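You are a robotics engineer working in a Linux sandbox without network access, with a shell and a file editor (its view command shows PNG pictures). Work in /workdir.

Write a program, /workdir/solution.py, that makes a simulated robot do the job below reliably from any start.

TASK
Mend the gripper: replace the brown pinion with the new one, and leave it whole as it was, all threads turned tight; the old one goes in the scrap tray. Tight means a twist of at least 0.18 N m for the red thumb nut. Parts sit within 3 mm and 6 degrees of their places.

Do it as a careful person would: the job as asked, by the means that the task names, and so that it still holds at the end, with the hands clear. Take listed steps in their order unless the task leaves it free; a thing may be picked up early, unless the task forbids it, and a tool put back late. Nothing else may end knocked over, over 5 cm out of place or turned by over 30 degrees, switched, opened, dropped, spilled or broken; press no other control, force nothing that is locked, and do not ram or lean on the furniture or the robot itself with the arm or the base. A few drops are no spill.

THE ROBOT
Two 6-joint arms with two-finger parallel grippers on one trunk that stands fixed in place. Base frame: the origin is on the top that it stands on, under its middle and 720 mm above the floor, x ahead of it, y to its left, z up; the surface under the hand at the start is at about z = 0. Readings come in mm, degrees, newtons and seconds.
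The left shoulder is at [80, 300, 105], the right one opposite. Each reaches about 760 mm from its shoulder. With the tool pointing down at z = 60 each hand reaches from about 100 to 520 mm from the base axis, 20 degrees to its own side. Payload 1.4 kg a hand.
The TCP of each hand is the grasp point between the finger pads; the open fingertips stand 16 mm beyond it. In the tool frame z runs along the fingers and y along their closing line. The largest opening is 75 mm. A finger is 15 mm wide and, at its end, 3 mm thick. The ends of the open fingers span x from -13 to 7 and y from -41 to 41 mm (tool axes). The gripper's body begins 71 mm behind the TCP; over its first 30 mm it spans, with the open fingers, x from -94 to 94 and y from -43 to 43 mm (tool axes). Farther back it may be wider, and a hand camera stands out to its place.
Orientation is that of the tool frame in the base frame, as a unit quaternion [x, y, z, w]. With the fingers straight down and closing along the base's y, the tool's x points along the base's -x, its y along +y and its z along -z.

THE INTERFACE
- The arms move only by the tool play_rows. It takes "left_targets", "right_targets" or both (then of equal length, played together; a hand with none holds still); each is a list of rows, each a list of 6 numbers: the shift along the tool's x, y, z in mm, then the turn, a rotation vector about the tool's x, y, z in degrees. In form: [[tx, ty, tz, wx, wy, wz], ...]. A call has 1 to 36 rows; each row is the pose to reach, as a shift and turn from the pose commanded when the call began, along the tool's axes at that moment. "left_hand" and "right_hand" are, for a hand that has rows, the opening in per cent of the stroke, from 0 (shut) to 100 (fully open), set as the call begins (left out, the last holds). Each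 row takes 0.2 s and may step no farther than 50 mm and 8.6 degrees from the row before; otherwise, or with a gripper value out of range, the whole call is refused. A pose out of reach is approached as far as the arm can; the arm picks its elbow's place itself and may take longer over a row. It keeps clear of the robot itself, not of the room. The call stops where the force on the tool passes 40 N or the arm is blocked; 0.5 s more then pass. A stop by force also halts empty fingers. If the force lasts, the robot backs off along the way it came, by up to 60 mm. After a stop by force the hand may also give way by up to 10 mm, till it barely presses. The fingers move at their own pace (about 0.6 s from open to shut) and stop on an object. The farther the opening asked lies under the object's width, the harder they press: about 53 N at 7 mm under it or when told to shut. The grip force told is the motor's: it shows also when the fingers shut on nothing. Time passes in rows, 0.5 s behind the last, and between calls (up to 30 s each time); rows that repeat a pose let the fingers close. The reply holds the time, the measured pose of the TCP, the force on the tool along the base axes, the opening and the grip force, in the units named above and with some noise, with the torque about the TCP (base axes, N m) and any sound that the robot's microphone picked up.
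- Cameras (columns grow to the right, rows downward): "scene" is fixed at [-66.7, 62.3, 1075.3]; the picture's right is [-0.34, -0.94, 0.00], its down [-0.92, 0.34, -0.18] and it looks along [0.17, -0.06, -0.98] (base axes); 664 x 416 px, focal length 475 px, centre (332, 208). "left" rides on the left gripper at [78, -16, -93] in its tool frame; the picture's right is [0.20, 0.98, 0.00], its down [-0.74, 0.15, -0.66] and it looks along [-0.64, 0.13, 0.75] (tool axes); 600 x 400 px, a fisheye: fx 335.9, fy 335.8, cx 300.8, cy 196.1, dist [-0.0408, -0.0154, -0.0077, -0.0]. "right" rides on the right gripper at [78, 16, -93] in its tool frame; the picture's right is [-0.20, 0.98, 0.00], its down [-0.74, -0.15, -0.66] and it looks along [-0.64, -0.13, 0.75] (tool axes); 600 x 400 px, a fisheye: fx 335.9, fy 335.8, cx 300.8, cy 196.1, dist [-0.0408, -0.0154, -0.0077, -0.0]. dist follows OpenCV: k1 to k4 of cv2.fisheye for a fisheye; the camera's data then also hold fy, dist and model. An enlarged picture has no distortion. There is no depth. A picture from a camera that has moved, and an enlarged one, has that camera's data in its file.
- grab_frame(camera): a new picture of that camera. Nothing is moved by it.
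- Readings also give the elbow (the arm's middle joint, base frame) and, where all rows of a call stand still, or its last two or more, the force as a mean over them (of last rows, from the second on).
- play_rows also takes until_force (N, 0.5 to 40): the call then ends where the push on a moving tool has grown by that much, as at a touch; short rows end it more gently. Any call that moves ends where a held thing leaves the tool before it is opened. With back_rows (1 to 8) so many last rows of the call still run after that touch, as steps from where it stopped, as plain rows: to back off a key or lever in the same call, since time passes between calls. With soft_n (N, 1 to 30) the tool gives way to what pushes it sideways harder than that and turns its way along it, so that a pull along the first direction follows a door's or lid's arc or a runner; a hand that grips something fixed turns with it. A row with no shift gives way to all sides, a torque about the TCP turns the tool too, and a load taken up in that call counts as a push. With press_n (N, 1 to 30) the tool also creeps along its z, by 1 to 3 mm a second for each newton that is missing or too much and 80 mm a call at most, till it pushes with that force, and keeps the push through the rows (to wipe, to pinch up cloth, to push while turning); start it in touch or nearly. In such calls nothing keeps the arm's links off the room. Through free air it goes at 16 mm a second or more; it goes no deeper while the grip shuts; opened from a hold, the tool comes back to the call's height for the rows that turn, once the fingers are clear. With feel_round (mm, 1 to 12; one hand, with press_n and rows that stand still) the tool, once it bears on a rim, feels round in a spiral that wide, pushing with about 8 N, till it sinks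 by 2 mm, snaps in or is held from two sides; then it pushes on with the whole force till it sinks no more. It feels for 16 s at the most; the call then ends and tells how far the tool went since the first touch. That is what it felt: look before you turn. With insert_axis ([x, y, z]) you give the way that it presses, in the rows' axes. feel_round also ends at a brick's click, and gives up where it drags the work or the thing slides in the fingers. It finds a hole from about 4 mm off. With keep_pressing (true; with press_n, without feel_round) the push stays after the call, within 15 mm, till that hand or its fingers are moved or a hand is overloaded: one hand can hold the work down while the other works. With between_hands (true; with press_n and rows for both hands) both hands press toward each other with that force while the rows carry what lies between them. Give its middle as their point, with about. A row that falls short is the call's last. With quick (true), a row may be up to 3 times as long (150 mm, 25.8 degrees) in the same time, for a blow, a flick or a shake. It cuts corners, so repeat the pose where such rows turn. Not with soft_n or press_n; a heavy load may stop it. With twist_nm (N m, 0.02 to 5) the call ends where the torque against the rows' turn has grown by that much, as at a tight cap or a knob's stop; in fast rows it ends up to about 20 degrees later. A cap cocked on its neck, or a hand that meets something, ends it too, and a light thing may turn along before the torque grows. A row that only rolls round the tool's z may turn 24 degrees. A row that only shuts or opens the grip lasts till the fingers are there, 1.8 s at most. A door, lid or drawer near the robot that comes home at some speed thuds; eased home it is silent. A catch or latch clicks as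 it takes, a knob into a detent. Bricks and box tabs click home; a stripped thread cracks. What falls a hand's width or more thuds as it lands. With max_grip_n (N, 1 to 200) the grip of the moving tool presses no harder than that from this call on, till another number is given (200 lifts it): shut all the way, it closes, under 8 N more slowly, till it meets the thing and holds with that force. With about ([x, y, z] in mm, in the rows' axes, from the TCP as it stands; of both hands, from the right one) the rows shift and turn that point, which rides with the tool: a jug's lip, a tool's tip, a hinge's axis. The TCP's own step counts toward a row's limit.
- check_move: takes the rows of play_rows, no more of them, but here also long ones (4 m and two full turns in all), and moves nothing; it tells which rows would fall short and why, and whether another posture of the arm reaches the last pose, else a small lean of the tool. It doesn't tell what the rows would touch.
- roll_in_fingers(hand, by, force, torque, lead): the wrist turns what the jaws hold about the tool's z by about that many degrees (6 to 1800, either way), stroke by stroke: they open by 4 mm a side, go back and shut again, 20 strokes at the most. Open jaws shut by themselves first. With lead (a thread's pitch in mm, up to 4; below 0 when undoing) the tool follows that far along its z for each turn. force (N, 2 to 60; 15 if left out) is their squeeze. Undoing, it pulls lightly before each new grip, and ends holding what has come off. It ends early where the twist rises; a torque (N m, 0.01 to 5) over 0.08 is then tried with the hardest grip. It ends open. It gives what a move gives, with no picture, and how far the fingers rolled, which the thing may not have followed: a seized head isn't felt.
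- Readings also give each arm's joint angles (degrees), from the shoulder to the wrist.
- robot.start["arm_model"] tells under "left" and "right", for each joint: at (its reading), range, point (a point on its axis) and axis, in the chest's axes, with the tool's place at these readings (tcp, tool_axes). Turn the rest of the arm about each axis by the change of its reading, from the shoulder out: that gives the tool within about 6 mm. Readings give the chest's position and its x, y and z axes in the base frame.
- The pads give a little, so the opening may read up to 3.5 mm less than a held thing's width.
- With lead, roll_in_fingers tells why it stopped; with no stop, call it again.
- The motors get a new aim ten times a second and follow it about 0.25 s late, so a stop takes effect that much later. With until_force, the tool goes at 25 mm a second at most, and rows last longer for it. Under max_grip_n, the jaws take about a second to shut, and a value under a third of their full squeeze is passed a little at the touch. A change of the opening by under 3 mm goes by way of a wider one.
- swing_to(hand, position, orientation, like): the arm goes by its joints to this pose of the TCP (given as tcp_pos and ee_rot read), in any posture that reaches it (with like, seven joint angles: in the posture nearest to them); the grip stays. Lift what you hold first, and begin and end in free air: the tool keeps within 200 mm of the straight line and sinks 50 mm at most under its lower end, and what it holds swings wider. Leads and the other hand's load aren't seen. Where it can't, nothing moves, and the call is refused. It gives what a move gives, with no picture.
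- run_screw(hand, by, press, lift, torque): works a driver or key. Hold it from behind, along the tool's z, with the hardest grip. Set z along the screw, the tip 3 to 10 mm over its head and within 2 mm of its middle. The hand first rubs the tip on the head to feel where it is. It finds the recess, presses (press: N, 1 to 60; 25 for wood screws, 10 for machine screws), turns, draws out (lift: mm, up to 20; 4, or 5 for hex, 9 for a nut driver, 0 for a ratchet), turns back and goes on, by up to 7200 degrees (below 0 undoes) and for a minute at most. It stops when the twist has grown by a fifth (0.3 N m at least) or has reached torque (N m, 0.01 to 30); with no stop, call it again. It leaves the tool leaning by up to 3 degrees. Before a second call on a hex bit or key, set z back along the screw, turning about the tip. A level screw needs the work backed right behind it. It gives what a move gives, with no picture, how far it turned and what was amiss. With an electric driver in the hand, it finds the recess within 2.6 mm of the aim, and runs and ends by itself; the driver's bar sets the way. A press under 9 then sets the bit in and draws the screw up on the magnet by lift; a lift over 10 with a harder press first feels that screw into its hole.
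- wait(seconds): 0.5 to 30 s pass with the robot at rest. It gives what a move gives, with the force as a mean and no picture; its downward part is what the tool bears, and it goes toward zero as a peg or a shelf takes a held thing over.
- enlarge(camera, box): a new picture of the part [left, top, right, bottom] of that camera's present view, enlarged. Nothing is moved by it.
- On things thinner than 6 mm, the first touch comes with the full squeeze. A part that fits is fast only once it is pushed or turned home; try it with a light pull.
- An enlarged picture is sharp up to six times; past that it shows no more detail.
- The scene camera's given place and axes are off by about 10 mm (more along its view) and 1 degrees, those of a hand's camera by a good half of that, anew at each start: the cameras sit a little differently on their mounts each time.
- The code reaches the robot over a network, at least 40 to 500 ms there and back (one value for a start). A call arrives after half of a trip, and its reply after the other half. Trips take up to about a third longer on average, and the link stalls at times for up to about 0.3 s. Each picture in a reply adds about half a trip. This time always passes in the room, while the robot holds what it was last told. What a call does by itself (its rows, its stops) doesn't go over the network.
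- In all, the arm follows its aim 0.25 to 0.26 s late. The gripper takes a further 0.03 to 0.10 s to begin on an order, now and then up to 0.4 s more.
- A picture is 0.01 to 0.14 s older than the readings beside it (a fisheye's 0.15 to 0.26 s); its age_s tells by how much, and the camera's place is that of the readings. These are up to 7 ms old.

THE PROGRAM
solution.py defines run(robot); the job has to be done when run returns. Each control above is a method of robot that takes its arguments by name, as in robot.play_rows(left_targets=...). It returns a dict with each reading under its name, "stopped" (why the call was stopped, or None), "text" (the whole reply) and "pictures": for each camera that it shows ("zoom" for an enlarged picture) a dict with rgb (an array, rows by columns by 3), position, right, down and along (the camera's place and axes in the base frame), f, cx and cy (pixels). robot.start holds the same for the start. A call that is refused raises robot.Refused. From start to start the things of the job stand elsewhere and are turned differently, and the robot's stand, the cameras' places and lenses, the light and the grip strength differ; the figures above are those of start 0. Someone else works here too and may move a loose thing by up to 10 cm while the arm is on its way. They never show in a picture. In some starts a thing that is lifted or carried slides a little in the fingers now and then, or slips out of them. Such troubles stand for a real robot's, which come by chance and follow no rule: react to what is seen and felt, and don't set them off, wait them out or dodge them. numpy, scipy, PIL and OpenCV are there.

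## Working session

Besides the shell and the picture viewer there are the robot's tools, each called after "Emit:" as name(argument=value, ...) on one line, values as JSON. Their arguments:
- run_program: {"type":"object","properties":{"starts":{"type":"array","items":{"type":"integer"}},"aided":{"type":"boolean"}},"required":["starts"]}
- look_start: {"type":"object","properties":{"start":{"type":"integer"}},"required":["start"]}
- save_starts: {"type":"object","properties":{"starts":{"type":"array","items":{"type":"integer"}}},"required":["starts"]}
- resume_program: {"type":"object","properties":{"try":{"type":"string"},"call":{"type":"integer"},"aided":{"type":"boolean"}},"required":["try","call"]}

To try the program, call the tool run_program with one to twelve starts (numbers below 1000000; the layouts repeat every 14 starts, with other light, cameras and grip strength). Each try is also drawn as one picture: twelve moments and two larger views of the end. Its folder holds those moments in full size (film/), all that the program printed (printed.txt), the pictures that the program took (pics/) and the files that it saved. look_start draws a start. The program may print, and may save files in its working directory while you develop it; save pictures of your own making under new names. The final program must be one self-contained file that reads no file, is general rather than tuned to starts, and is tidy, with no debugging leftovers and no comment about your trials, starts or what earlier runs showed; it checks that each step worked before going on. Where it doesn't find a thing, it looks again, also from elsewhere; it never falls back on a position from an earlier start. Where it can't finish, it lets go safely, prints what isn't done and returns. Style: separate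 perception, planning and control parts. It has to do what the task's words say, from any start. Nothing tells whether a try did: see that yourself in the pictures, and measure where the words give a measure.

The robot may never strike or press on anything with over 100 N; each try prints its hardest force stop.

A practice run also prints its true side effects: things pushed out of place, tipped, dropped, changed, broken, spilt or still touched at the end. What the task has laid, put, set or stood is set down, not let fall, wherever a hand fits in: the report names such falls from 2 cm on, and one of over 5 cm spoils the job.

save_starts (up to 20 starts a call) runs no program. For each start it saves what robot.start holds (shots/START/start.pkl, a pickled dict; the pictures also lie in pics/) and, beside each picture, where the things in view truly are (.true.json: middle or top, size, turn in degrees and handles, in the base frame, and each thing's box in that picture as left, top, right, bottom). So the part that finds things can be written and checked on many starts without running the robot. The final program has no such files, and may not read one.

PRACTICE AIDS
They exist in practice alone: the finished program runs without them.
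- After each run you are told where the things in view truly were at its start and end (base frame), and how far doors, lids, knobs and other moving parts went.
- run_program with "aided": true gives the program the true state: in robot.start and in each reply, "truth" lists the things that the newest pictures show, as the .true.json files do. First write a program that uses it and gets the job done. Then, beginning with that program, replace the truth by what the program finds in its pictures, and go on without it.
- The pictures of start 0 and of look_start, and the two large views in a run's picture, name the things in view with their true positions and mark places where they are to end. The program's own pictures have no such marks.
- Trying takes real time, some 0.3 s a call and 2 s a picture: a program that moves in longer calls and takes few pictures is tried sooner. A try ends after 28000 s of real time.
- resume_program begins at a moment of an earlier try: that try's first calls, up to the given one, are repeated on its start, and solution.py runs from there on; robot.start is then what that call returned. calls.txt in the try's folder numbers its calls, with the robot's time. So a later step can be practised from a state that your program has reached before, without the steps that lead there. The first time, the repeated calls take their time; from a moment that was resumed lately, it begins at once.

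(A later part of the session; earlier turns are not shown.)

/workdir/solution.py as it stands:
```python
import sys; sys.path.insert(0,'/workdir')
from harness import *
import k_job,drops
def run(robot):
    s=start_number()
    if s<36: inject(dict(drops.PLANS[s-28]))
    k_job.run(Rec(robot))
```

View /tmp/m.png

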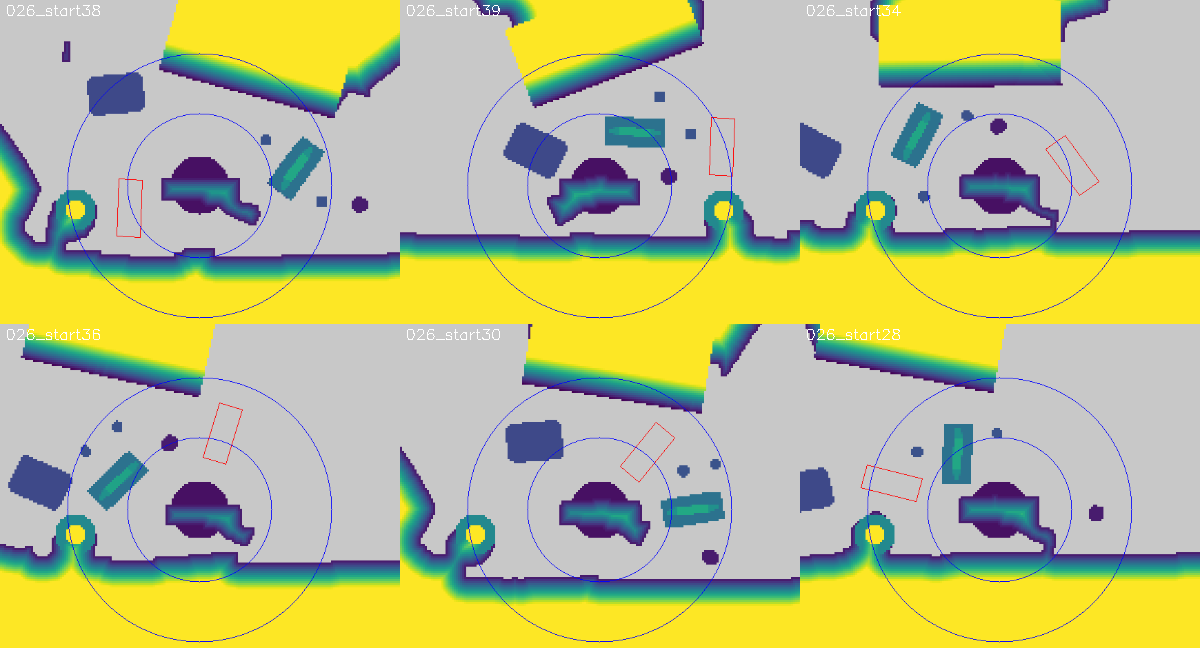

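```bash
cd /workdir && ls && wc -l src/*.py && cat mkdev.py && cat harness.py
```

```text
__pycache__
calls.py
dev.py
drops.py
ev.sh
exp.py
harness.py
log.txt
mkdev.py
mont.py
moved.py
pics
runs
shots
show.py
solution.py
src
start0
t1.py
t10.py
t11.py
t12.py
t13.py
t14.py
t15.py
t16.py
t17.py
t18.py
t19.py
t2.py
t20.py
t21.py
t22.py
t23.py
t24.py
t25.py
t26.py
t27.py
t28.py
t29.py
t3.py
t30.py
t31.py
t32.py
t33.py
t34.py
t4.py
t5.py
t6.py
t7.py
t8.py
t9.py
tools.py
tr.py
   242 src/a_geometry.py
   211 src/b_parts.py
   239 src/c_view.py
   169 src/d_kinematics.py
   335 src/e_finding.py
   244 src/f_arm.py
   258 src/g_planning.py
   185 src/h_looking.py
   457 src/i_handling.py
   220 src/j_screwing.py
   217 src/k_job.py
  2777 total
import sys
body="    job=restore_job(robot,%r);job.work()"%sys.argv[1] if len(sys.argv)>1 else "    k_job.run(Rec(robot))"
open('/workdir/solution.py','w').write("import sys; sys.path.insert(0,'/workdir')\nfrom harness import *\nimport k_job\ndef run(robot):\n"+body+"\n")
import os; os.environ["OPENBLAS_NUM_THREADS"]="1"
import sys,pickle,time
sys.path.insert(0,'/workdir/src')
import numpy as np
np.set_printoptions(precision=2,suppress=True,linewidth=200)
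def note(*a):
    with open('log.txt','a') as f: print(*a,file=f)
class Rec:
    """records every call (for offline study) and counts them"""
    def __init__(s,robot,n=0): s._r=robot;s.start=robot.start;s.Refused=robot.Refused;s.n=n;s.last=robot.start;s.truth=robot.start.get('truth');s.seen={}
    def __getattr__(s,k):
        if k.startswith('_'): raise AttributeError(k)
        f=getattr(s._r,k)
        def g(**a):
            s.n+=1
            r=f(**a);s.last=r if 'time' in r else s.last
            if 'truth' in r: s.truth=r['truth']
            ex=[x for x in r['text'].split('\n') if not x.startswith(('stops so far','left_','right_','chest','left joints','right joints','time:','taken')) and 'of its own' not in x]
            if ex or r.get('stopped'): note('   #%d'%s.n,k,r.get('stopped'),ex)
            with open('calls.pkl','ab') as fh: pickle.dump((s.n,k,a,{x:y for x,y in r.items() if x!='pictures'}),fh)
            return r
        return g
    def __getstate__(s): return {'n':s.n}
    def __setstate__(s,d): s.__dict__.update(d)
def thing(truth,name): return [t for t in truth if t['name']==name]
def tstr(truth,names=('gripper body','red thumb nut')):
    return '; '.join("%s %.0f,%.0f,%.0f y%.0f%s"%(t['name'].split()[-1][:4],*t['centre'],t['yaw'],' t%s'%t['tilt'] if t['tilt'] else '') for t in truth or [] if (t['name'] in names if names else 'centre' in t and t['name']!='leaflet'))
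def save(name,obj): pickle.dump(obj,open(name+'.pkl','wb'))
def keep(view,**k):
    view._slopes={};view._edge_maps={}
    with open('views.pkl','ab') as fh: pickle.dump(dict(view=view,**k),fh)
def readall(p):
    out=[]
    with open(p,'rb') as f:
        while True:
            try:
                out.append(pickle.load(f))
                if isinstance(out[-1],dict) and 'view' in out[-1]: out[-1]["view"].forget()
            except EOFError: return out
T0=time.time()
def trace(eye,view,label,items=(),expected=None,**k):
    from a_geometry import six,inverse
    a=eye.arm
    for shape,fit in items:
        note('  #%d %s s%.2f n%d'%(a.robot.n,label,fit.score,fit.count),'' if expected is None else six(inverse(expected)@a.camera@fit.placed))
    import copy;v=copy.copy(view);v.forget()
    if 'sight' in k: k={}
    with open('views.pkl','ab') as fh: pickle.dump(dict(view=v,kind=label,n=a.robot.n,items=[(s,f.placed) for s,f in items],camera=a.camera,mount=a.calibration.mount(),w=a.opening,side=a.side,joints=a.joints,truth=a.robot.truth),fh)
def checkpoint(job,label):
    r=job.robot
    note('== #%d t%.0f real%.0f cpu%.0f mem%.0f'%(r.n,r.last.get('time',0),time.time()-T0,time.process_time(),__import__('resource').getrusage(0).ru_maxrss/1e3),label,'|',tstr(r.truth,None))
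    for s in [s for h in job.handlers.values() for s in h.sights]: s.view.forget()
    for h in job.handlers.values():
        if hasattr(h.eye,'view'): h.eye.view.forget()
    with open('st%d.pkl'%r.n,'wb') as fh: KindPickler(fh).dump(job)
KINDS=('BODY','TRAY','NUT','COVER','JAW','NEW_PINION','OLD_PINION')
class KindPickler(pickle.Pickler):
    def persistent_id(s,o):
        import b_parts
        if isinstance(o,b_parts.Kind): return [k for k in KINDS if getattr(b_parts,k) is o][0]
        if isinstance(o,Rec): return ('robot',o.n)
def restore_job(robot,path):
    import b_parts
    rec=Rec(robot)
    class U(pickle.Unpickler):
        def persistent_load(s,k):
            if isinstance(k,tuple): rec.n=k[1];return rec
            return getattr(b_parts,k)
    return U(open('/workdir/runs/'+path,'rb')).load()
import cv2 as _cv2; _cv2.setNumThreads(1)
def start_number(): return int(os.getcwd().rsplit('start',1)[1])
def inject(plan):
    """practice only: open the fingers on the way. plan: {(part name, 'out'|'in'): (share of the way, lift, turn about tool x, about tool y)}"""
    import k_job as K
    plain=K.Handler.travel
    def travel(self,goal,opening=None):
        part,arm=self.site.held,self.arm
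        key=(part.name,'in' if self.site.old.done else 'out') if part else None
        if key not in plan or goal is None: return plain(self,goal,opening)
        share,lift,rx,ry=plan.pop(key)
        stops=self.planner.route(goal,arm.opening)
        if len(stops)>2: arm.swing(stops.pop(0))
        path=K.between([arm.joints,stops[0]],1);arm.swing(path[min(int(share*len(path)),len(path)-1)])
        for k in (1,-1,.6,-.6,0):
            t=K.pose((0,0,lift))@arm.tool@K.pose(turn=(k*rx,k*ry,0))
            if self.chain_allows(t) and self.planner.passable([arm.joints_for(t,arm.joints)]): arm.move(t);break
        note('   DROP',key,(share,lift,k*rx,k*ry),arm.tool[:3,3])
        arm.grip(min(arm.opening+22,75));arm.pause()
        raise K.Setback('practice drop')
    K.Handler.travel=travel
LIMIT=[1700,3600]
_cp=checkpoint
def checkpoint(job,label):
    _cp(job,label)
    if job.robot.n>LIMIT[0] or time.time()-T0>LIMIT[1]:
        import k_job;raise k_job.Setback('practice limit')
```

```bash
cd /workdir && cat src/a_geometry.py src/b_parts.py src/c_view.py src/d_kinematics.py
```

```text
"""Mend the rack-and-pinion gripper: swap its brown pinion for the new one.

Lengths are in mm and angles in degrees; poses are 4x4 matrices.
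"""
import copy
import functools
import re

import cv2
import numpy as np
from scipy.spatial import ConvexHull
from scipy.spatial.transform import Rotation


# =============================================================================
# Geometry
# =============================================================================

def pose(position=(0, 0, 0), turn=(0, 0, 0)):
    """Pose from a position and a rotation vector."""
    matrix = np.eye(4)
    matrix[:3, :3] = Rotation.from_rotvec(np.array(turn, float), degrees=True).as_matrix()
    matrix[:3, 3] = position
    return matrix


def flat(x=0.0, y=0.0, z=0.0, yaw=0.0):
    """Level pose."""
    return pose((x, y, z), (0, 0, yaw))


def inverse(matrix):
    result = np.eye(4)
    result[:3, :3] = matrix[:3, :3].T
    result[:3, 3] = -matrix[:3, :3].T @ matrix[:3, 3]
    return result


def apply(matrix, points):
    return np.asarray(points, float) @ matrix[:3, :3].T + matrix[:3, 3]


def six(matrix):
    """Position and rotation vector of a pose, as six numbers."""
    return np.r_[matrix[:3, 3], Rotation.from_matrix(matrix[:3, :3]).as_rotvec(degrees=True)]


def unsix(numbers):
    return pose(numbers[:3], numbers[3:])


def yaw_of(matrix):
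    return float(np.degrees(np.arctan2(matrix[1, 0], matrix[0, 0])))


def levelled(matrix):
    """The same place and turn, standing on the bench."""
    return flat(matrix[0, 3], matrix[1, 3], 0, yaw_of(matrix))


def distance(first, second):
    return float(np.linalg.norm(first[:2, 3] - second[:2, 3]))


def tilt_of(matrix):
    return float(np.degrees(np.arccos(np.clip(matrix[2, 2], -1, 1))))


def angle_between(first, second):
    return float(np.linalg.norm(six(inverse(first) @ second)[3:]))


def wrap(angle, period=360.0):
    return (angle + period / 2) % period - period / 2


def unit(vectors):
    return vectors / np.maximum(np.linalg.norm(vectors, axis=-1, keepdims=True), 1e-9)


def facing(position, direction):
    """A pose whose z points in a direction."""
    x = unit(np.cross(direction, np.eye(3)[np.argmin(np.abs(direction))]))
    matrix = pose(position)
    matrix[:3, :3] = np.c_[x, np.cross(unit(direction), x), unit(direction)]
    return matrix


DOWN = np.diag([-1.0, 1.0, -1.0, 1.0])


def hand_at(x, y, z, yaw, lean=0.0):
    """The tool pointing down. Its camera looks toward yaw, and lean swings the fingers that way."""
    return flat(x, y, z, yaw) @ pose(turn=(0, -lean, 0)) @ DOWN


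def heading_of(tool):
    return yaw_of(tool @ DOWN)


def rectangle(x0, x1, y0, y1):
    return np.array([[x0, y0], [x1, y0], [x1, y1], [x0, y1]], float)


def circle(radius, x=0.0, y=0.0, count=24):
    angles = np.arange(count) * 2 * np.pi / count
    return np.c_[x + radius * np.cos(angles), y + radius * np.sin(angles)]


def rounded(half_x, half_y, radius):
    points = []
    for quarter, (sx, sy) in enumerate(((1, 1), (-1, 1), (-1, -1), (1, -1))):
        angles = np.radians(quarter * 90 + np.linspace(0, 90, 6))
        points.append(np.c_[sx * (half_x - radius) + radius * np.cos(angles),
                            sy * (half_y - radius) + radius * np.sin(angles)])
    return np.vstack(points)


def at_height(outline, z):
    return np.c_[outline, np.full(len(outline), float(z))]


class Shape:
    """The edges of a part, to be found in pictures, and convex solids that hide what is behind."""

    def __init__(self):
        self.edges = np.zeros((0, 4, 3))    # both ends, then the normals of the two faces
        self.sharp = np.zeros(0, bool)      # an edge that isn't sharp shows only as a silhouette
        self.solids = []
        self.corners = np.zeros((0, 3))

    def add_edges(self, start, end, first, second, sharp=True):
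        edges = np.stack(np.broadcast_arrays(start, end, first, second), axis=1)
        self.edges = np.concatenate([self.edges, edges])
        self.sharp = np.r_[self.sharp, np.broadcast_to(sharp, len(edges))]

    def add_solid(self, points):
        self.solids.append(np.unique(ConvexHull(points).equations.round(6), axis=0))
        self.corners = np.vstack([self.corners, points])

    def add_loft(self, lower, upper, rims="lu", sides=True, solid=True):
        """The body between two rings, which run anticlockwise as seen from beyond the upper one."""
        lower, upper = np.asarray(lower, float), np.asarray(upper, float)
        next_lower, next_upper = np.roll(lower, -1, 0), np.roll(upper, -1, 0)
        walls = unit(np.cross(next_upper - lower, upper - next_lower))
        axis = unit(np.cross(upper - upper.mean(0), next_upper - upper.mean(0)).sum(0))
        axis = axis * np.sign(axis @ (upper.mean(0) - lower.mean(0)))
        if "l" in rims:
            self.add_edges(lower, next_lower, walls, -axis)
        if "u" in rims:
            self.add_edges(upper, next_upper, walls, axis)
        if sides:
            before = np.roll(walls, 1, 0)
            self.add_edges(lower, upper, walls, before, (walls * before).sum(1) < 0.6)
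        if solid:
            self.add_solid(np.vstack([lower, upper]))

    def add_prism(self, outline, z0, z1, **options):
        self.add_loft(at_height(outline, z0), at_height(outline, z1), **options)

    def add_box(self, x0, x1, y0, y1, z0, z1, **options):
        self.add_prism(rectangle(min(x0, x1), max(x0, x1), min(y0, y1), max(y0, y1)), z0, z1, **options)

    def add_block(self, x0, x1, y0, y1, z0, z1):
        """A box that hides things and has no edges of its own."""
        self.add_box(x0, x1, y0, y1, z0, z1, rims="", sides=False)

    def add_rim(self, outline, z):
        """The rim of a hole in a face that looks up."""
        ring = at_height(outline, z)
        up = np.array([0.0, 0.0, 1.0])
        self.add_edges(ring, np.roll(ring, -1, 0), up, up)

    def placed(self, matrix):
        turn = matrix[:3, :3]
        result = Shape()
        result.edges = self.edges @ turn.T
        result.edges[:, :2] += matrix[:3, 3]
        result.sharp = self.sharp
        back = inverse(matrix)
        result.solids = [planes @ back for planes in self.solids]
        result.corners = apply(matrix, self.corners)
        return result

    def __add__(self, other):
        result = Shape()
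        result.edges = np.concatenate([self.edges, other.edges])
        result.sharp = np.r_[self.sharp, other.sharp]
        result.solids = self.solids + other.solids
        result.corners = np.vstack([self.corners, other.corners])
        return result

    def outline(self, spacing=15.0):
        """Points all along the edges."""
        counts = np.ceil(np.linalg.norm(self.edges[:, 1] - self.edges[:, 0], axis=1) / spacing).astype(int)
        shares = np.concatenate([np.arange(count) / count for count in counts])
        return self.points(np.repeat(np.arange(len(counts)), counts), shares)[0]

    def filling(self, spacing):
        """Points all through the solids."""
        marks = [np.arange(low + spacing / 2, high, spacing) for low, high in zip(self.corners.min(0), self.corners.max(0))]
        points = np.stack(np.meshgrid(*marks), -1).reshape(-1, 3)
        return points[self.contains(points)]

    def _planes(self):
        """The faces of all solids, and the number of each solid's first one."""
        return np.vstack(self.solids), np.cumsum([0] + [len(solid) for solid in self.solids[:-1]])

    def contains(self, points, grow=0.0):
        """Which points lie in the solids."""
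        if not self.solids:
            return np.zeros(len(points), bool)
        planes, first = self._planes()
        return (np.maximum.reduceat(points @ planes[:, :3].T + planes[:, 3], first, axis=1) < grow).any(1)

    def samples(self, eye, spacing):
        """Edge numbers and places along them, for the edges that may show from the eye."""
        start, end, first, second = self.edges.transpose(1, 0, 2)
        sight = unit(eye - (start + end) / 2)
        facing_a, facing_b = (first * sight).sum(1) > 0, (second * sight).sum(1) > 0
        shown = np.flatnonzero(np.where(self.sharp, facing_a | facing_b, facing_a != facing_b))
        lengths = np.linalg.norm(np.cross(end - start, sight), axis=1)[shown] / spacing
        marks = np.r_[0, np.cumsum(lengths)]
        spots = np.arange(0.5, marks[-1])
        index = np.searchsorted(marks, spots) - 1
        return shown[index], (spots - marks[index]) / lengths[index]

    def points(self, index, share):
        start, end = self.edges[index, 0], self.edges[index, 1]
        return start + (end - start) * share[:, None], unit(end - start)

    def hides(self, eye, points, grow=-0.15):
        """Which points lie behind or inside the solids, as seen from the eye."""
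        if not self.solids or not len(points):
            return np.zeros(len(points), bool)
        planes, first = self._planes()
        slope = (points - eye) @ planes[:, :3].T
        slope[np.abs(slope) < 1e-9] = 1e-9
        crossing = (grow - planes[:, :3] @ eye - planes[:, 3]) / slope
        enter = np.maximum.reduceat(np.where(slope < 0, crossing, 0.0), first, axis=1)
        leave = np.minimum.reduceat(np.where(slope > 0, crossing, 1.0), first, axis=1)
        return (enter < leave).any(1)
from a_geometry import *  # DEV


# =============================================================================
# The parts. The gripper's frame has its origin on the bench under the pinion, x toward a stud.
# =============================================================================

FLOOR = 28.0
SHAFT_TOP = 38.0
RIM = 44.95
STUD_X = 58.0
STUD_TOP = 61.0
PINION_HEIGHT = 9.7
JAW_HEIGHT = 47.85
COVER_FOOT = 45.0
COVER_TOP = 53.0
NUT_HEIGHT = 31.8
PAD = 11.0      # along the tool's z, the middle of the fingertips' hold
TRAY_FLOOR = 4.0


@functools.lru_cache(maxsize=64)
def finger_shape(opening):
    """The robot's two fingers, in the tool frame."""
    shape = Shape()
    sections = (((-5.95, 0.13, 14.4), (5.6, 0.13, 14.4), (5.6, 2.9, 14.4), (-5.95, 2.2, 14.4)),
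                ((-22.5, 0.36, -5), (5.7, 1.49, -12.6), (5.7, 7.66, -12.6), (-22.5, 4, -5)),
                ((-50.8, 2.39, -36), (5.9, 2.96, -42), (5.9, 19.8, -42), (-50.8, 8, -36)))
    for side in (1, -1):
        rings = [((np.array(ring) + (0, opening / 2, 0)) * (1, side, 1))[::side] for ring in sections]
        shape.add_loft(rings[1], rings[0], rims="u")
        shape.add_loft(rings[2], rings[1], rims="")
    shape.sharp[:] = False
    return shape


@functools.lru_cache(maxsize=64)
def finger_points(opening):
    return finger_shape(opening).outline(4)


def hand_shape(opening):
    """The fingers with the carriage behind them."""
    carriage = Shape()
    carriage.add_block(-60, 6, -62, 62, -100, -50)
    return finger_shape(opening) + carriage


@functools.lru_cache(maxsize=64)
def hand_points(opening):
    """Points on the underside of the hand, its camera and the wrist, in the tool frame."""
    rail = [(x, y, -71) for x in (-94, -60, -25, 10) for y in (-85, -50, -17, 17, 50, 85)]
    camera = [(x, y, -75) for x in (60, 95) for y in (-30, 0, 30)]
    wrist = [at_height(circle(65, -44, count=8), z) for z in (-170, -240)]
    return np.vstack([finger_shape(opening).corners, rail, camera, *wrist])


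def nut_shape():
    shape = Shape()
    angles = np.arange(48) * 2 * np.pi / 48
    radius = 12.18 + 0.76 * np.cos(8 * angles)
    shape.add_prism(np.c_[radius * np.cos(angles), radius * np.sin(angles)], 21.25, NUT_HEIGHT, solid=False)
    shape.add_prism(circle(11.9, count=12), 21.25, NUT_HEIGHT, rims="", sides=False)
    shape.add_rim(circle(3.32), NUT_HEIGHT)
    shape.add_prism(circle(7.41), 0, 21.25, rims="l")
    return shape


def cover_shape():
    shape = Shape()
    shape.add_prism(rounded(69.08, 29.03, 5.2), 0.4, 7.6, solid=False)
    shape.add_rim(rectangle(-41.27, 41.27, -10.41, 10.41), 7.6)
    for side in (1, -1):
        shape.add_block(-66, 66, side * 10.41, side * 29.03, 0.4, 7.6)
        shape.add_block(side * 41.27, side * 69.08, -26, 26, 0.4, 7.6)
        shape.add_box(-37.86, 37.86, side * 17.89, side * 21.98, 7.6, 16.23, rims="u")
        shape.add_rim(circle(3.7, side * STUD_X, count=16), 7.6)
    return shape


def body_shape():
    shape = Shape()
    shape.add_box(-70.1, 70.1, -32.05, 32.05, 22.9, RIM, solid=False)
    shape.add_block(-70, 70, -31.5, 31.5, 23.4, FLOOR)
    shape.add_prism(rounded(48, 27.8, 4), 2, 22.9, rims="l")
    shape.add_rim(rectangle(-42, 42, -29.8, 29.8), RIM)
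    shape.add_rim(rectangle(-40.4, 40.4, -28.4, 28.4), 42.9)
    for side in (1, -1):
        end_wall = ((40.4, FLOOR), (40.4, 42.9), (42, RIM), (70.1, RIM), (70.1, FLOOR))
        side_wall = ((28.4, FLOOR), (28.4, 42.9), (29.8, RIM), (32.05, RIM), (32.05, FLOOR))
        shape.add_solid(np.array([(side * x, y, z) for x, z in end_wall for y in (-32.05, 32.05)]))
        shape.add_solid(np.array([(x, side * y, z) for y, z in side_wall for x in (-45, 45)]))
        shape.add_box(side * 33.6, side * 40.3, -12.25, 12.25, FLOOR, 35.3, rims="u")
        shape.add_prism(circle(3.05, side * STUD_X, count=16), RIM, STUD_TOP - 1, rims="")
        shape.add_prism(circle(2.0, side * STUD_X, count=16), STUD_TOP - 1, STUD_TOP, rims="u", sides=False)
    foot, shoulder, tip = (at_height(rectangle(-half, half, -half, half), z)
                           for half, z in ((4, FLOOR), (4, 35.5), (3.06, SHAFT_TOP)))
    shape.add_loft(foot, shoulder, rims="l")
    shape.add_loft(shoulder, tip)
    return shape


def pinion_shape():
    shape = Shape()
    tooth = np.array([(11.8, -1.89), (15, -1.67), (17.38, -0.64), (17.38, 0.64), (15, 1.67), (11.8, 1.89)])
    teeth = [apply(flat(yaw=30 * i), at_height(tooth, 0))[:, :2] for i in range(12)]
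    for outline in teeth + [circle(11.8, count=12)]:
        shape.add_prism(outline, 0, PINION_HEIGHT, rims="", sides=False)
    shape.add_prism(np.vstack(teeth), 0, PINION_HEIGHT, solid=False)
    shape.add_rim(rectangle(-4.32, 4.32, -4.32, 4.32), PINION_HEIGHT)
    return shape


def jaw_shape():
    """A jaw, with the pinion's axis as its origin when it stands fully open."""
    shape = Shape()
    shape.add_box(-39.75, 15.3, 13.22, 28.1, 10.3, 16.25)
    shape.add_box(-39.75, 15.3, 18, 28.1, 0, 10.3, rims="l")
    shape.add_block(-39.75, -30.1, 8, 14, 10.5, 16.25)
    foot, knee, top = (at_height(rectangle(x, -30.13, -6.03, 9.08), z)
                       for x, z in ((-39.75, 10.5), (-39.75, 24.4), (-34.8, JAW_HEIGHT)))
    shape.add_loft(foot, knee, rims="l")
    shape.add_loft(knee, top, rims="u")
    pad = np.array([(-30.13, y, z) for y, z in rectangle(-5.05, 8.14, 27.8, 47.55)])
    shape.add_edges(pad, np.roll(pad, -1, 0), (1.0, 0, 0), (1.0, 0, 0))
    return shape


def tray_shape():
    shape = Shape()
    shape.add_prism(rounded(65, 45, 11), 0, 28, solid=False)
    for side in (1, -1):
        shape.add_block(-55, 55, side * 42, side * 45, 0, 28)
        shape.add_block(side * 62, side * 65, -35, 35, 0, 28)
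< truncated lines 377-572 >
...nalg.norm(shape.corners.mean(0) - eye)
    points, tangents = shape.points(*shape.samples(eye, spacing / scale))
    keep = ~shape.hides(eye, points)
    return points[keep], tangents[keep]


def visible_edges(view, shape, placed, screen=None):
    """Those of them that are in the picture; screen is what stands before the shape."""
    points, tangents = open_edges(view, shape, placed)
    seen = apply(placed, points)
    keep = view.contains(view.project(seen), 3) & (seen[:, 2] > 5)
    if screen is not None:
        keep &= ~screen.hides(np.zeros(3), seen, grow=0.6)
    return points[keep], tangents[keep]


def edge_normals(view, placed, points, tangents):
    pixels = view.project(apply(placed, points))
    along = unit(view.project(apply(placed, points + 0.1 * tangents)) - pixels)
    return pixels, along[:, ::-1] * (1, -1)


def contour(view, shape, placed, screen):
    """The edges at which a shape stands out against what is behind it, as a shape of their own."""
    points, tangents = visible_edges(view, shape, placed, screen)
    pixels, normals = edge_normals(view, placed, points, tangents)
    eye = inverse(placed)[:3, 3]
    sides = [shape.hides(eye, apply(inverse(placed), 1000 * view.rays(pixels + normals * gap))) for gap in (-5, 5)]
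    points, tangents = points[sides[0] != sides[1]], tangents[sides[0] != sides[1]]
    half = tangents * 3.5 * np.linalg.norm(eye) / view.focal[0]
    result = Shape()
    result.add_edges(points - half, points + half, unit(eye - points), unit(eye - points))
    result.corners = shape.corners
    return result


def edge_candidates(view, pixels, normals, reach, blur):
    """Offsets and strengths of the best three picture edges along each normal."""
    steps = np.arange(-np.ceil(reach) - 1, np.ceil(reach) + 2)
    strength = view.edge_strength(pixels[:, None] + normals[:, None] * steps[:, None], normals, blur)
    left, middle, right = strength[:, :-2], strength[:, 1:-1], strength[:, 2:]
    peak = np.where((middle >= left) & (middle > right), middle, 0.0)
    offset = steps[1:-1] + 0.5 * (left - right) / np.minimum(left - 2 * middle + right, -1e-6) * (peak > 0)
    best = np.argsort(-peak, axis=1)[:, :3]
    return np.take_along_axis(offset, best, 1), np.take_along_axis(peak, best, 1)


def edge_pull(view, pixels, normals, reach, blur):
    """How far along its normal each sample's edge lies, and how much that counts."""
    offset, strength = edge_candidates(view, pixels, normals, reach, blur)
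    trust = strength ** 2 / (strength ** 2 + 2.5 ** 2) * np.sqrt(strength / (strength[:, :1] + 1e-6))
    trust = trust * np.clip(1 - (offset / (reach + 0.5)) ** 2, 0, 1) ** 2
    best = np.argmax(trust, axis=1)[:, None]
    return np.take_along_axis(offset, best, 1)[:, 0], np.take_along_axis(trust, best, 1)[:, 0]


class Fit:
    """A shape's pose in the camera's frame, how well its edges were met and how sure the pose is."""

    def __init__(self, placed, score, count, information):
        self.placed, self.score, self.count, self.information = placed, score, count, information


def fit_shape(view, shape, placed, screen=None, spread=(20, 20, 20, 20, 20, 20), prior=None,
              reaches=(10, 7, 5, 3.5, 2.5, 2, 2)):
    """Pull a shape onto the picture's edges. It may stray by about spread (own axes) from prior."""
    prior = placed if prior is None else prior
    stiffness = np.diag(1 / np.asarray(spread, float) ** 2)
    nudges = [unsix(row * 0.01) for row in np.eye(6)]
    score, count, information = 0.0, 0, np.zeros((6, 6))
    for reach in reaches:
        points, tangents = visible_edges(view, shape, placed, screen)
        count = len(points)
        if count < 8:
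            return Fit(placed, 0.0, count, np.zeros((6, 6)))
        for _ in range(2):
            pixels, normals = edge_normals(view, placed, points, tangents)
            offset, trust = edge_pull(view, pixels, normals, reach, 2.0 if reach > 6 else 1.2)
            jacobian = np.stack([((view.project(apply(placed @ nudge, points)) - pixels) * normals).sum(1)
                                 for nudge in nudges], axis=1) / 0.01
            stray, step = six(inverse(prior) @ placed), np.zeros(6)
            for _ in range(4):
                weight = trust / (1 + ((offset - jacobian @ step) / (0.3 * reach)) ** 2) / (0.75 * reach) ** 2
                information = jacobian.T @ (jacobian * weight[:, None])
                step = np.linalg.solve(information + stiffness, jacobian.T @ (weight * offset) - stiffness @ stray)
            placed = placed @ unsix(step)
        score = float(trust.mean())
    return Fit(placed, score, count, information)


def search_shape(view, shape, placed, screen, span, yaws, most=4):
    """The likeliest poses of a shape within span of placed, in its own xy plane, at the given turns."""
    pixel = np.linalg.norm(apply(placed, shape.corners.mean(0))) / view.focal[0]
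    step = max(span / 11, 3 * pixel)
    marks = np.arange(-np.ceil(span / step), np.ceil(span / step) + 1) * step
    shifts = np.stack(np.meshgrid(marks, marks, [0.0]), -1).reshape(-1, 3)
    maps = view.edge_maps(int(np.clip(round(0.5 * step / pixel), 2, 9)))
    found = []
    for yaw in yaws:
        turned = placed @ flat(yaw=yaw)
        points, tangents = visible_edges(view, shape, turned, screen)
        if len(points) < 8:
            continue
        every = len(points) // 200 + 1
        points, tangents = points[::every], tangents[::every]
        normals = edge_normals(view, turned, points, tangents)[1]
        direction = np.round(np.arctan2(normals[:, 1], normals[:, 0]) * 8 / np.pi).astype(int) % 8
        pixels = view.project(apply(turned, points) + (shifts @ placed[:3, :3].T)[:, None])
        columns, rows = np.clip(np.round(pixels).astype(int), 0, view.size - 1).transpose(2, 0, 1)
        scores = (maps[rows, columns, direction] * view.contains(pixels)).mean(1)
        grid = scores.reshape(len(marks), -1).astype(np.float32)
        peaks = np.flatnonzero(grid == cv2.dilate(grid, np.ones((3, 3), np.uint8)))
        found += [(scores[i], *shifts[i, :2], yaw) for i in peaks[np.argsort(-scores[peaks])[:most]]]
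    return [placed @ flat(x, y, 0, yaw) for _, x, y, yaw in sorted(found, reverse=True)[:most]]


def locate_shape(view, shape, placed, screen=None, span=6.0, yaws=(0,), spread=(8, 8, 3, 2, 2, 8)):
    """Search for a shape round a pose, and fit it."""
    fits = [fit_shape(view, shape, guess, screen, spread)
            for guess in [placed] + search_shape(view, shape, placed, screen, span, yaws)]
    return max(fits, key=lambda fit: fit.score * min(fit.count / 30, 1))
from c_view import *  # DEV
from harness import note  # DEV


# =============================================================================
# Perception: where the hand truly is
# =============================================================================

CAMERA_MOUNT = {"left": unsix([77.44, -16.01, -93.68, -34.356, -27.953, 74.608]),
                "right": unsix([77.5, 16.08, -93.1, -29.414, -36.272, 96.869])}
FISHEYE_SIZE = np.array([600, 400])


class Chain:
    """The kinematics of one arm, in terms of its six joint readings."""

    def __init__(self, start, side):
        model = start["arm_model"][side]
        chest = np.eye(4)
        chest[:3, :3], chest[:3, 3] = np.array(start["chest axes"]).T, start["chest position"]
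        self.used = [i for i, axis in enumerate(model["axis"]) if any(axis)]
        self.rest = np.array(model["at"])[self.used]
        self.limits = np.array(model["range"])[self.used]
        self.points = apply(chest, np.array(model["point"])[self.used])
        self.axes = unit(np.array(model["axis"])[self.used] @ chest[:3, :3].T)
        self.tool = chest @ pose(model["tcp"], Rotation.from_matrix(np.array(model["tool_axes"]).T).as_rotvec(True))
        self.foot = self.points[0, :2]

    def links(self, joints):
        """The tool's pose, and a point on each joint's axis with its direction."""
        turns = Rotation.from_rotvec(self.axes * (joints - self.rest)[:, None], degrees=True).as_matrix()
        turn, shift = np.eye(3), np.zeros(3)
        points, axes = np.zeros((6, 3)), np.zeros((6, 3))
        for i in range(6):
            points[i], axes[i] = turn @ self.points[i] + shift, turn @ self.axes[i]
            turn = turn @ turns[i]
            shift = points[i] - turn @ self.points[i]
        carrier = np.eye(4)
        carrier[:3, :3], carrier[:3, 3] = turn, shift
        return carrier @ self.tool, points, axes

    def forward(self, joints):
        return self.links(joints)[0]

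    def jacobian(self, joints, point=(0, 0, 0)):
        """Shift of a point of the tool, and the tool's turn, per degree of each joint (base axes)."""
        tool, points, axes = self.links(joints)
        return np.vstack([np.radians(np.cross(axes, apply(tool, point) - points)).T, axes.T])

    def bearing(self, position):
        x, y = np.asarray(position)[:2] - self.foot
        return float(np.degrees(np.arctan2(y, x)))

    def radius(self, position):
        return float(np.linalg.norm(np.asarray(position)[:2] - self.foot))

    def outward(self, position):
        return np.r_[unit(np.asarray(position)[:2] - self.foot), 0]

    def solve(self, target, joints=None, forward=None):
        """Joint readings that put the tool at the target, or None; limits are not checked."""
        forward = forward or self.forward
        if joints is None:
            bearing = self.bearing(apply(target, (-44, 0, -150)))
            roll = wrap(heading_of(target) - bearing)
            joints = np.array([bearing * np.sign(self.axes[0, 2]), 10, 105, 65, 90, roll * np.sign(self.axes[5, 2])])
        for _ in range(25):
            error = difference(target, forward(joints))
            if np.abs(error).max() < 0.005:
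                return joints
            jacobian = self.jacobian(joints)
            step = np.linalg.solve(jacobian.T @ jacobian + 1e-4 * np.eye(6), jacobian.T @ error)
            joints = joints + step * min(1.0, 20 / np.abs(step).max())
        return None

    def within_limits(self, joints, margin=2.0):
        return joints is not None and bool(((joints > self.limits[:, 0] + margin)
                                            & (joints < self.limits[:, 1] - margin)).all())


def difference(target, present, point=(0, 0, 0)):
    """Shift of a point, and turn, that lead from one pose to the other (base axes)."""
    turn = Rotation.from_matrix(target[:3, :3] @ present[:3, :3].T).as_rotvec(degrees=True)
    return np.r_[apply(target, point) - apply(present, point), turn]


class Calibration:
    """A Kalman filter for the arm's errors, the camera's mount and the thing that it looks at.

    Its frame is the base frame, made level with the bench and with z = 0 on it.
    """

    STAND, OFFSET, SAG, PLAY, MOUNT, THING = (slice(0, 3), slice(3, 9), slice(9, 11), 11, slice(12, 18), slice(18, 21))
    UNEXPLAINED = np.array([0.15, 0.15, 0.15, 0.07, 0.07, 0.07])
    ABSURD = 300.0      # squared standard deviations

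    def __init__(self, chain, side):
        self.chain, self.side = chain, side
        self.state = np.zeros(21)
        self.state[self.PLAY] = 0.16
        self.covariance = np.diag(np.r_[3, 0.8, 0.8, 0.01, 1, 1.5, 2.5, 3, 2, 0.3, 0.3, 0.04,
                                        7, 7, 7, 0.7, 0.7, 0.7, 1, 1, 1] ** 2)
        self.drift = np.diag(np.r_[0.1, 0.02, 0.02, 0, [0.03] * 5, [0] * 12] ** 2)

    def tool(self, joints, play=0.0, state=None):
        """The tool's true pose; play (-1 to 1) is the way that the first joint last turned."""
        state = self.state if state is None else state
        upper_arm = np.sin(np.radians(joints[1]))
        forearm = np.cos(np.radians(joints[1] + joints[2] - 100)) - 1
        angles = joints + state[self.OFFSET]
        angles[1:3] += state[self.SAG] * (upper_arm + 0.6 * forearm, forearm)
        angles[0] -= state[self.PLAY] * play
        height, roll, pitch = state[self.STAND]
        foot = np.r_[self.chain.foot, 0]
        return pose(foot + (0, 0, height), (roll, pitch, 0)) @ pose(-foot) @ self.chain.forward(angles)

    def mount(self, state=None):
        return unsix((self.state if state is None else state)[self.MOUNT]) @ CAMERA_MOUNT[self.side]

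    def _learn(self, mismatch, information):
        """Move the state so that mismatch(state) vanishes, as far as the information warrants; False if it is absurd."""
        state = self.state
        for _ in range(2):
            value = mismatch(state)
            jacobian = np.stack([mismatch(state + row * 0.01) - value for row in np.eye(len(state))], 1) / 0.01
            weight = np.linalg.solve(np.eye(6) + information @ jacobian @ self.covariance @ jacobian.T, information)
            gain, surprise = self.covariance @ jacobian.T @ weight, value + jacobian @ (self.state - state)
            state = self.state - gain @ surprise
        note('   surprise %.0f' % (surprise @ weight @ surprise))  # DEV
        if surprise @ weight @ surprise > self.ABSURD:
            return False
        self.state = state
        self.covariance = (np.eye(len(state)) - gain @ jacobian) @ self.covariance
        return True

    def _softened(self, information, share=1.0):
        return np.linalg.solve(np.eye(6) + information * (share * self.UNEXPLAINED) ** 2, information)

    def learn_fingers(self, fit):
        self._learn(lambda state: six(inverse(fit.placed) @ inverse(self.mount(state))),
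                    self._softened(fit.information, 0.7))

    def learn_thing(self, joints, play, fit, share=1.0, again=False):
        """Take in the sight of a thing that stands level on the bench, and return its pose; None if it doesn't.

        With again, the thing is the one seen last and has not been touched since.
        """
        if not again:
            seen = self.tool(joints, play) @ self.mount() @ fit.placed
            self.state[self.THING] = seen[0, 3], seen[1, 3], yaw_of(seen)
            self.covariance[self.THING, :] = self.covariance[:, self.THING] = 0
            self.covariance[self.THING, self.THING] = np.eye(3) * 30 ** 2
            self.covariance += self.drift

        def mismatch(state):
            x, y, yaw = state[self.THING]
            camera = self.tool(joints, play, state) @ self.mount(state)
            return six(inverse(fit.placed) @ inverse(camera) @ flat(x, y, 0, yaw))

        if not self._learn(mismatch, self._softened(fit.information, share)):
            return self.learn_thing(joints, play, fit, share) if again else None
        x, y, yaw = self.state[self.THING]
        return flat(x, y, 0, yaw)

    def height_doubt(self, joints):
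        """The standard deviation of the tool's height over the bench."""
        slope = np.array([self.tool(joints, 0, self.state + row * 0.01)[2, 3] for row in np.eye(len(self.state))])
        slope = (slope - self.tool(joints)[2, 3]) / 0.01
        return float(np.sqrt(slope @ self.covariance @ slope))
```

```bash
cd /workdir && sed -n 130,215p src/b_parts.py; sed -n 1,120p src/c_view.py
```

```text
    shape = Shape()
    shape.add_prism(rounded(65, 45, 11), 0, 28, solid=False)
    for side in (1, -1):
        shape.add_block(-55, 55, side * 42, side * 45, 0, 28)
        shape.add_block(side * 62, side * 65, -35, 35, 0, 28)
    return shape


def leaflet_shape():
    """The stand that shows how the gripper is built: x points back from the middle of its front edge."""
    shape = Shape()
    shape.add_solid(np.array([(x, y, z) for x, z in ((0, 0), (135, 265), (193, 0)) for y in (-210, 210)]))
    return shape


def pinches(middle, direction, width):
    """Tool poses all round a line along which the fingertips can close on a thing, each with that width."""
    line = facing(middle, np.array(direction, float)) @ pose(turn=(90, 0, 0))
    return [(line @ pose(turn=(0, roll, 0)) @ flat(0, 0, -PAD, flip), width)
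            for roll in np.arange(0, 360, 7.5) for flip in (0, 180)]


def pinches_round(height, angles, width):
    """The same across something round."""
    return [pinch for angle in angles for pinch in pinches((0, 0, height), flat(yaw=angle)[:3, 0], width)]


def pinches_aslant(half, height, angles):
    """The same across the long edges of a plate that may be tilted."""
    lines = [(np.sign(angle), pose(turn=(angle, 0, 0))[:3, 1]) for angle in angles]
    spans = [(side, line, 2 * (half * line[1] + height * abs(line[2]))) for side, line in lines]
    return [pinch for side, line, width in spans
            for pinch in pinches((0, side * half, height) - side * line * width / 2, line, width)]


class Kind:
    """A sort of thing. A patch of one of its colours lies at that height and spans about that size."""

    def __init__(self, shape, period, colours, face, size, width=0.0, spare=0.0, grips=(), catches=(), other_grips=()):
        self.shape, self.period = shape, period     # it looks the same after a turn by its period
        self.turns = range(0, 360, period)
        self.colours, self.face, self.size = colours.split(), face, size
        self.tints = self.colours   # all that may show on it, the most telling last
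        self.width = width          # between the fingers
        self.spare = spare          # opening beyond the width, on the fingers' way round it
        self.opening = width + spare
        self.grips = grips          # tool poses in the thing's frame that serve in the gripper too
        self.catches = catches      # heights over its seat at which it meets something on the way in
        self.other_grips = other_grips      # with their widths, for however it lies
        self.middle = (shape.corners.max(0) + shape.corners.min(0)) / 2
        self.radius = np.linalg.norm(shape.corners - self.middle, axis=1).max()
        self.filling = np.random.default_rng(0).permutation(shape.filling(self.radius / 18))[:2000]

    def nearest(self, placed, other):
        """Of the poses that look like the first, the one that is turned least from the other."""
        return min((placed @ flat(yaw=turn) for turn in range(0, 360, self.period)),
                   key=lambda turned: angle_between(turned, other))


LEAFLET = leaflet_shape()
BODY = Kind(body_shape(), 180, "grey dark", 40, (144, 72))
TRAY = Kind(tray_shape(), 180, "red", 22, (132, 92))
NUT = Kind(nut_shape(), 45, "red", 28, (27, 25), 24, 18,
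           [hand_at(0, 0, 36, yaw) for yaw in range(0, 360, 15)], (2.0,),
           pinches_round(26.5, range(0, 45, 15), 24))
NUT.tints = ["yellow", "brown", "red"]
COVER = Kind(cover_shape(), 180, "grey white", 8, (140, 62), 45, 9,
             [hand_at(0, 0, 24.5, yaw) for yaw in (0, 180)], (30.5, 15.9),
             pinches((0, 0, 13), (0, 1, 0), 45) + pinches_aslant(29, 4, (0.1, 14, -14))
             + pinches((0, 20, 8.3), (0, 0, 1), 16) + pinches((0, -20, 8.3), (0, 0, 1), 16))
COVER.turns = [0]   # it goes back the way round that it was
COVER.tints = ["grey", "light"]
JAW = Kind(jaw_shape(), 360, "yellow", 20, (60, 40), 14.5, 13.5,
           [hand_at(-34, 1.5, 48.4, yaw) for yaw in (180, 0)], (16.7, 9.6),
           pinches((-34, 1.5, 37.4), (0, 1, 0), 14.5) + pinches((-35, 1.5, 24), (0, 1, 0), 14.5)
           + pinches((-12, 20.6, 11), (0, 1, 0), 14.5) + pinches((-12, 22, 8.1), (0, 0, 1), 16)
           + pinches((-12.2, 21, 10), (1, 0, 0), 55) + pinches((-35, 1.5, 21), (1, 0, 0), 9))
NEW_PINION, OLD_PINION = (Kind(pinion_shape(), 90, colour, 8, (36, 34), 34, 9,
                               [hand_at(0, 0, 16.8, yaw) for yaw in (75, 105, 255, 285)], (9.8,),
                               pinches_round(PINION_HEIGHT / 2, (15, 45, 75), 34))
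                          for colour in ("white", "brown"))
NEW_PINION.tints = ["grey", "light"]
from b_parts import *  # DEV


# =============================================================================
# Perception: pictures and the fitting of shapes to them
# =============================================================================

# Bounds of log(red / green), of log(blue / green) and of the brightness.
COLOURS = {"bench": ((-0.7, -0.14), (0.07, 0.45), (42, 999)), "red": ((0.65, 9), (-9, 9), (25, 999)),
           "yellow": ((0.05, 0.5), (-9, -0.95), (40, 999)), "brown": ((0.1, 0.62), (-0.95, -0.35), (25, 999)),
           "white": ((-0.14, 0.2), (-0.3, 0.08), (105, 999)), "grey": ((-0.16, 0.2), (-0.3, 0.25), (0, 999)),
           "dark": ((-0.16, 0.2), (-0.3, 0.25), (0, 85)), "light": ((-0.16, 0.2), (-0.3, 0.25), (92, 999))}


class View:
    """One picture with its lens. Points are in the camera's own frame."""

    def __init__(self, picture):
        self.rgb = np.ascontiguousarray(picture["rgb"], np.uint8)
        self.size = np.array(self.rgb.shape[1::-1])
        self.focal = np.array([picture["f"], picture.get("fy", picture["f"])], float)
        self.centre = np.array([picture["cx"], picture["cy"]], float) - 0.5
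        self.dist = np.array(picture["dist"], float) if picture.get("model") == "fisheye" else None
        self.given = np.eye(4)
        axes = np.array([picture["right"], picture["down"], picture["along"]], float).T
        self.given[:3, :3] = Rotation.from_matrix(axes).as_matrix()
        self.given[:3, 3] = picture["position"]
        self.forget()

    def forget(self):
        """Drop the working copies of the picture."""
        self._slopes, self._edge_maps, self._masks = {}, {}, {}

    def _bend(self, angle):
        return angle * (1 + sum(k * angle ** (2 * i + 2) for i, k in enumerate(self.dist)))

    def project(self, points):
        points = np.asarray(points, float)
        if self.dist is None:
            plane = points[..., :2] / np.maximum(points[..., 2:], 1e-3)
        else:
            radius = np.maximum(np.linalg.norm(points[..., :2], axis=-1, keepdims=True), 1e-9)
            plane = points[..., :2] / radius * self._bend(np.minimum(np.arctan2(radius, points[..., 2:]), 1.3))
        return plane * self.focal + self.centre

    def rays(self, pixels):
        plane = (np.asarray(pixels, float) - self.centre) / self.focal
        if self.dist is None:
            return unit(np.concatenate([plane, np.ones_like(plane[..., :1])], -1))
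        radius = np.maximum(np.linalg.norm(plane, axis=-1, keepdims=True), 1e-9)
        table = np.linspace(0, 1.3, 400)
        angle = np.interp(radius, self._bend(table), table)
        return np.concatenate([plane / radius * np.sin(angle), np.cos(angle)], -1)

    def contains(self, pixels, margin=0):
        return ((pixels >= margin) & (pixels <= self.size - 1 - margin)).all(-1)

    def mask(self, colour):
        """Which pixels have a colour."""
        if colour not in self._masks:
            red, green, blue = cv2.split(cv2.GaussianBlur(self.rgb.astype(np.float32), (0, 0), 0.8) + 4)
            measures = np.log(red / green), np.log(blue / green), (red + green + blue) / 3
            mask = np.all([(least < measure) & (measure < most)
                           for measure, (least, most) in zip(measures, COLOURS[colour])], 0)
            if colour == "bench" and mask.any():
                mask &= measures[2] > 0.45 * np.median(measures[2][mask])
            self._masks[colour] = mask
        return self._masks[colour]

    def shows(self, colour, points):
        """At which of these points the picture has a colour."""
        pixels = self.project(points)
        columns, rows = np.clip(np.round(pixels).astype(int), 0, self.size - 1).T
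        return self.mask(colour)[rows, columns] & self.contains(pixels) & (points[:, 2] > 0)

    def stencil(self, colours):
        """The same view, showing only where the picture has these colours and where the bench's."""
        layers = np.any([self.mask(colour) for colour in colours], 0), self.mask(colours[-1]), self.mask("bench")
        result = copy.copy(self)
        result.rgb = (np.dstack(layers) * (20, 30, 50) + 100).astype(np.uint8)
        result.forget()
        return result

    def slopes(self, blur):
        """Colour gradients along x and y, raised where the picture is dark."""
        if blur not in self._slopes:
            image = cv2.GaussianBlur(self.rgb.astype(np.float32), (0, 0), blur)
            gain = blur / np.sqrt(cv2.blur(image.mean(2), (25, 25)) + 8)[..., None]
            self._slopes[blur] = [cv2.Sobel(image, cv2.CV_32F, 1 - i, i) * gain for i in (0, 1)]
        return self._slopes[blur]

    def edge_maps(self, slack):
        """For eight directions, how clear an edge across that direction lies within slack pixels."""
        if slack not in self._edge_maps:
            along_x, along_y = self.slopes(1.2)
            power = np.stack([((along_x * np.cos(angle) + along_y * np.sin(angle)) ** 2).sum(2)
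                              for angle in np.arange(8, dtype=np.float32) * np.float32(np.pi / 8)], 2)
            most = power.max(2, keepdims=True)
            maps = most / (most + 3.0 ** 2) * (power / (most + 1e-6)) ** 3
            disc = cv2.getStructuringElement(cv2.MORPH_ELLIPSE, (2 * slack + 1, 2 * slack + 1))
            maps = cv2.GaussianBlur(cv2.dilate(maps, disc), (0, 0), 0.6 * slack + 0.3)
            self._edge_maps[slack] = maps - 0.6 * maps.mean(2, keepdims=True)
        return self._edge_maps[slack]

    def edge_strength(self, pixels, normals, blur):
        """Contrast across the normals, averaged over a short stretch of edge; pixels is N x M x 2."""
        along = normals[:, None, ::-1] * (1, -1)
        total = 0
        for shift in (-2.0, 0.0, 2.0):
            spots = (pixels + along * shift).astype(np.float32)
            for slope, part in zip(self.slopes(blur), normals.T):
                total = total + cv2.remap(slope, spots, None, cv2.INTER_LINEAR) * part[:, None, None]
        return np.linalg.norm(total, axis=2) / 3


def open_edges(view, shape, placed, spacing=7.0):
    """Points and tangents along the edges that a shape turns to the camera, about spacing pixels apart."""
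    eye = inverse(placed)[:3, 3]
    scale = view.focal[0] / np.linalg.norm(shape.corners.mean(0) - eye)
    points, tangents = shape.points(*shape.samples(eye, spacing / scale))
```

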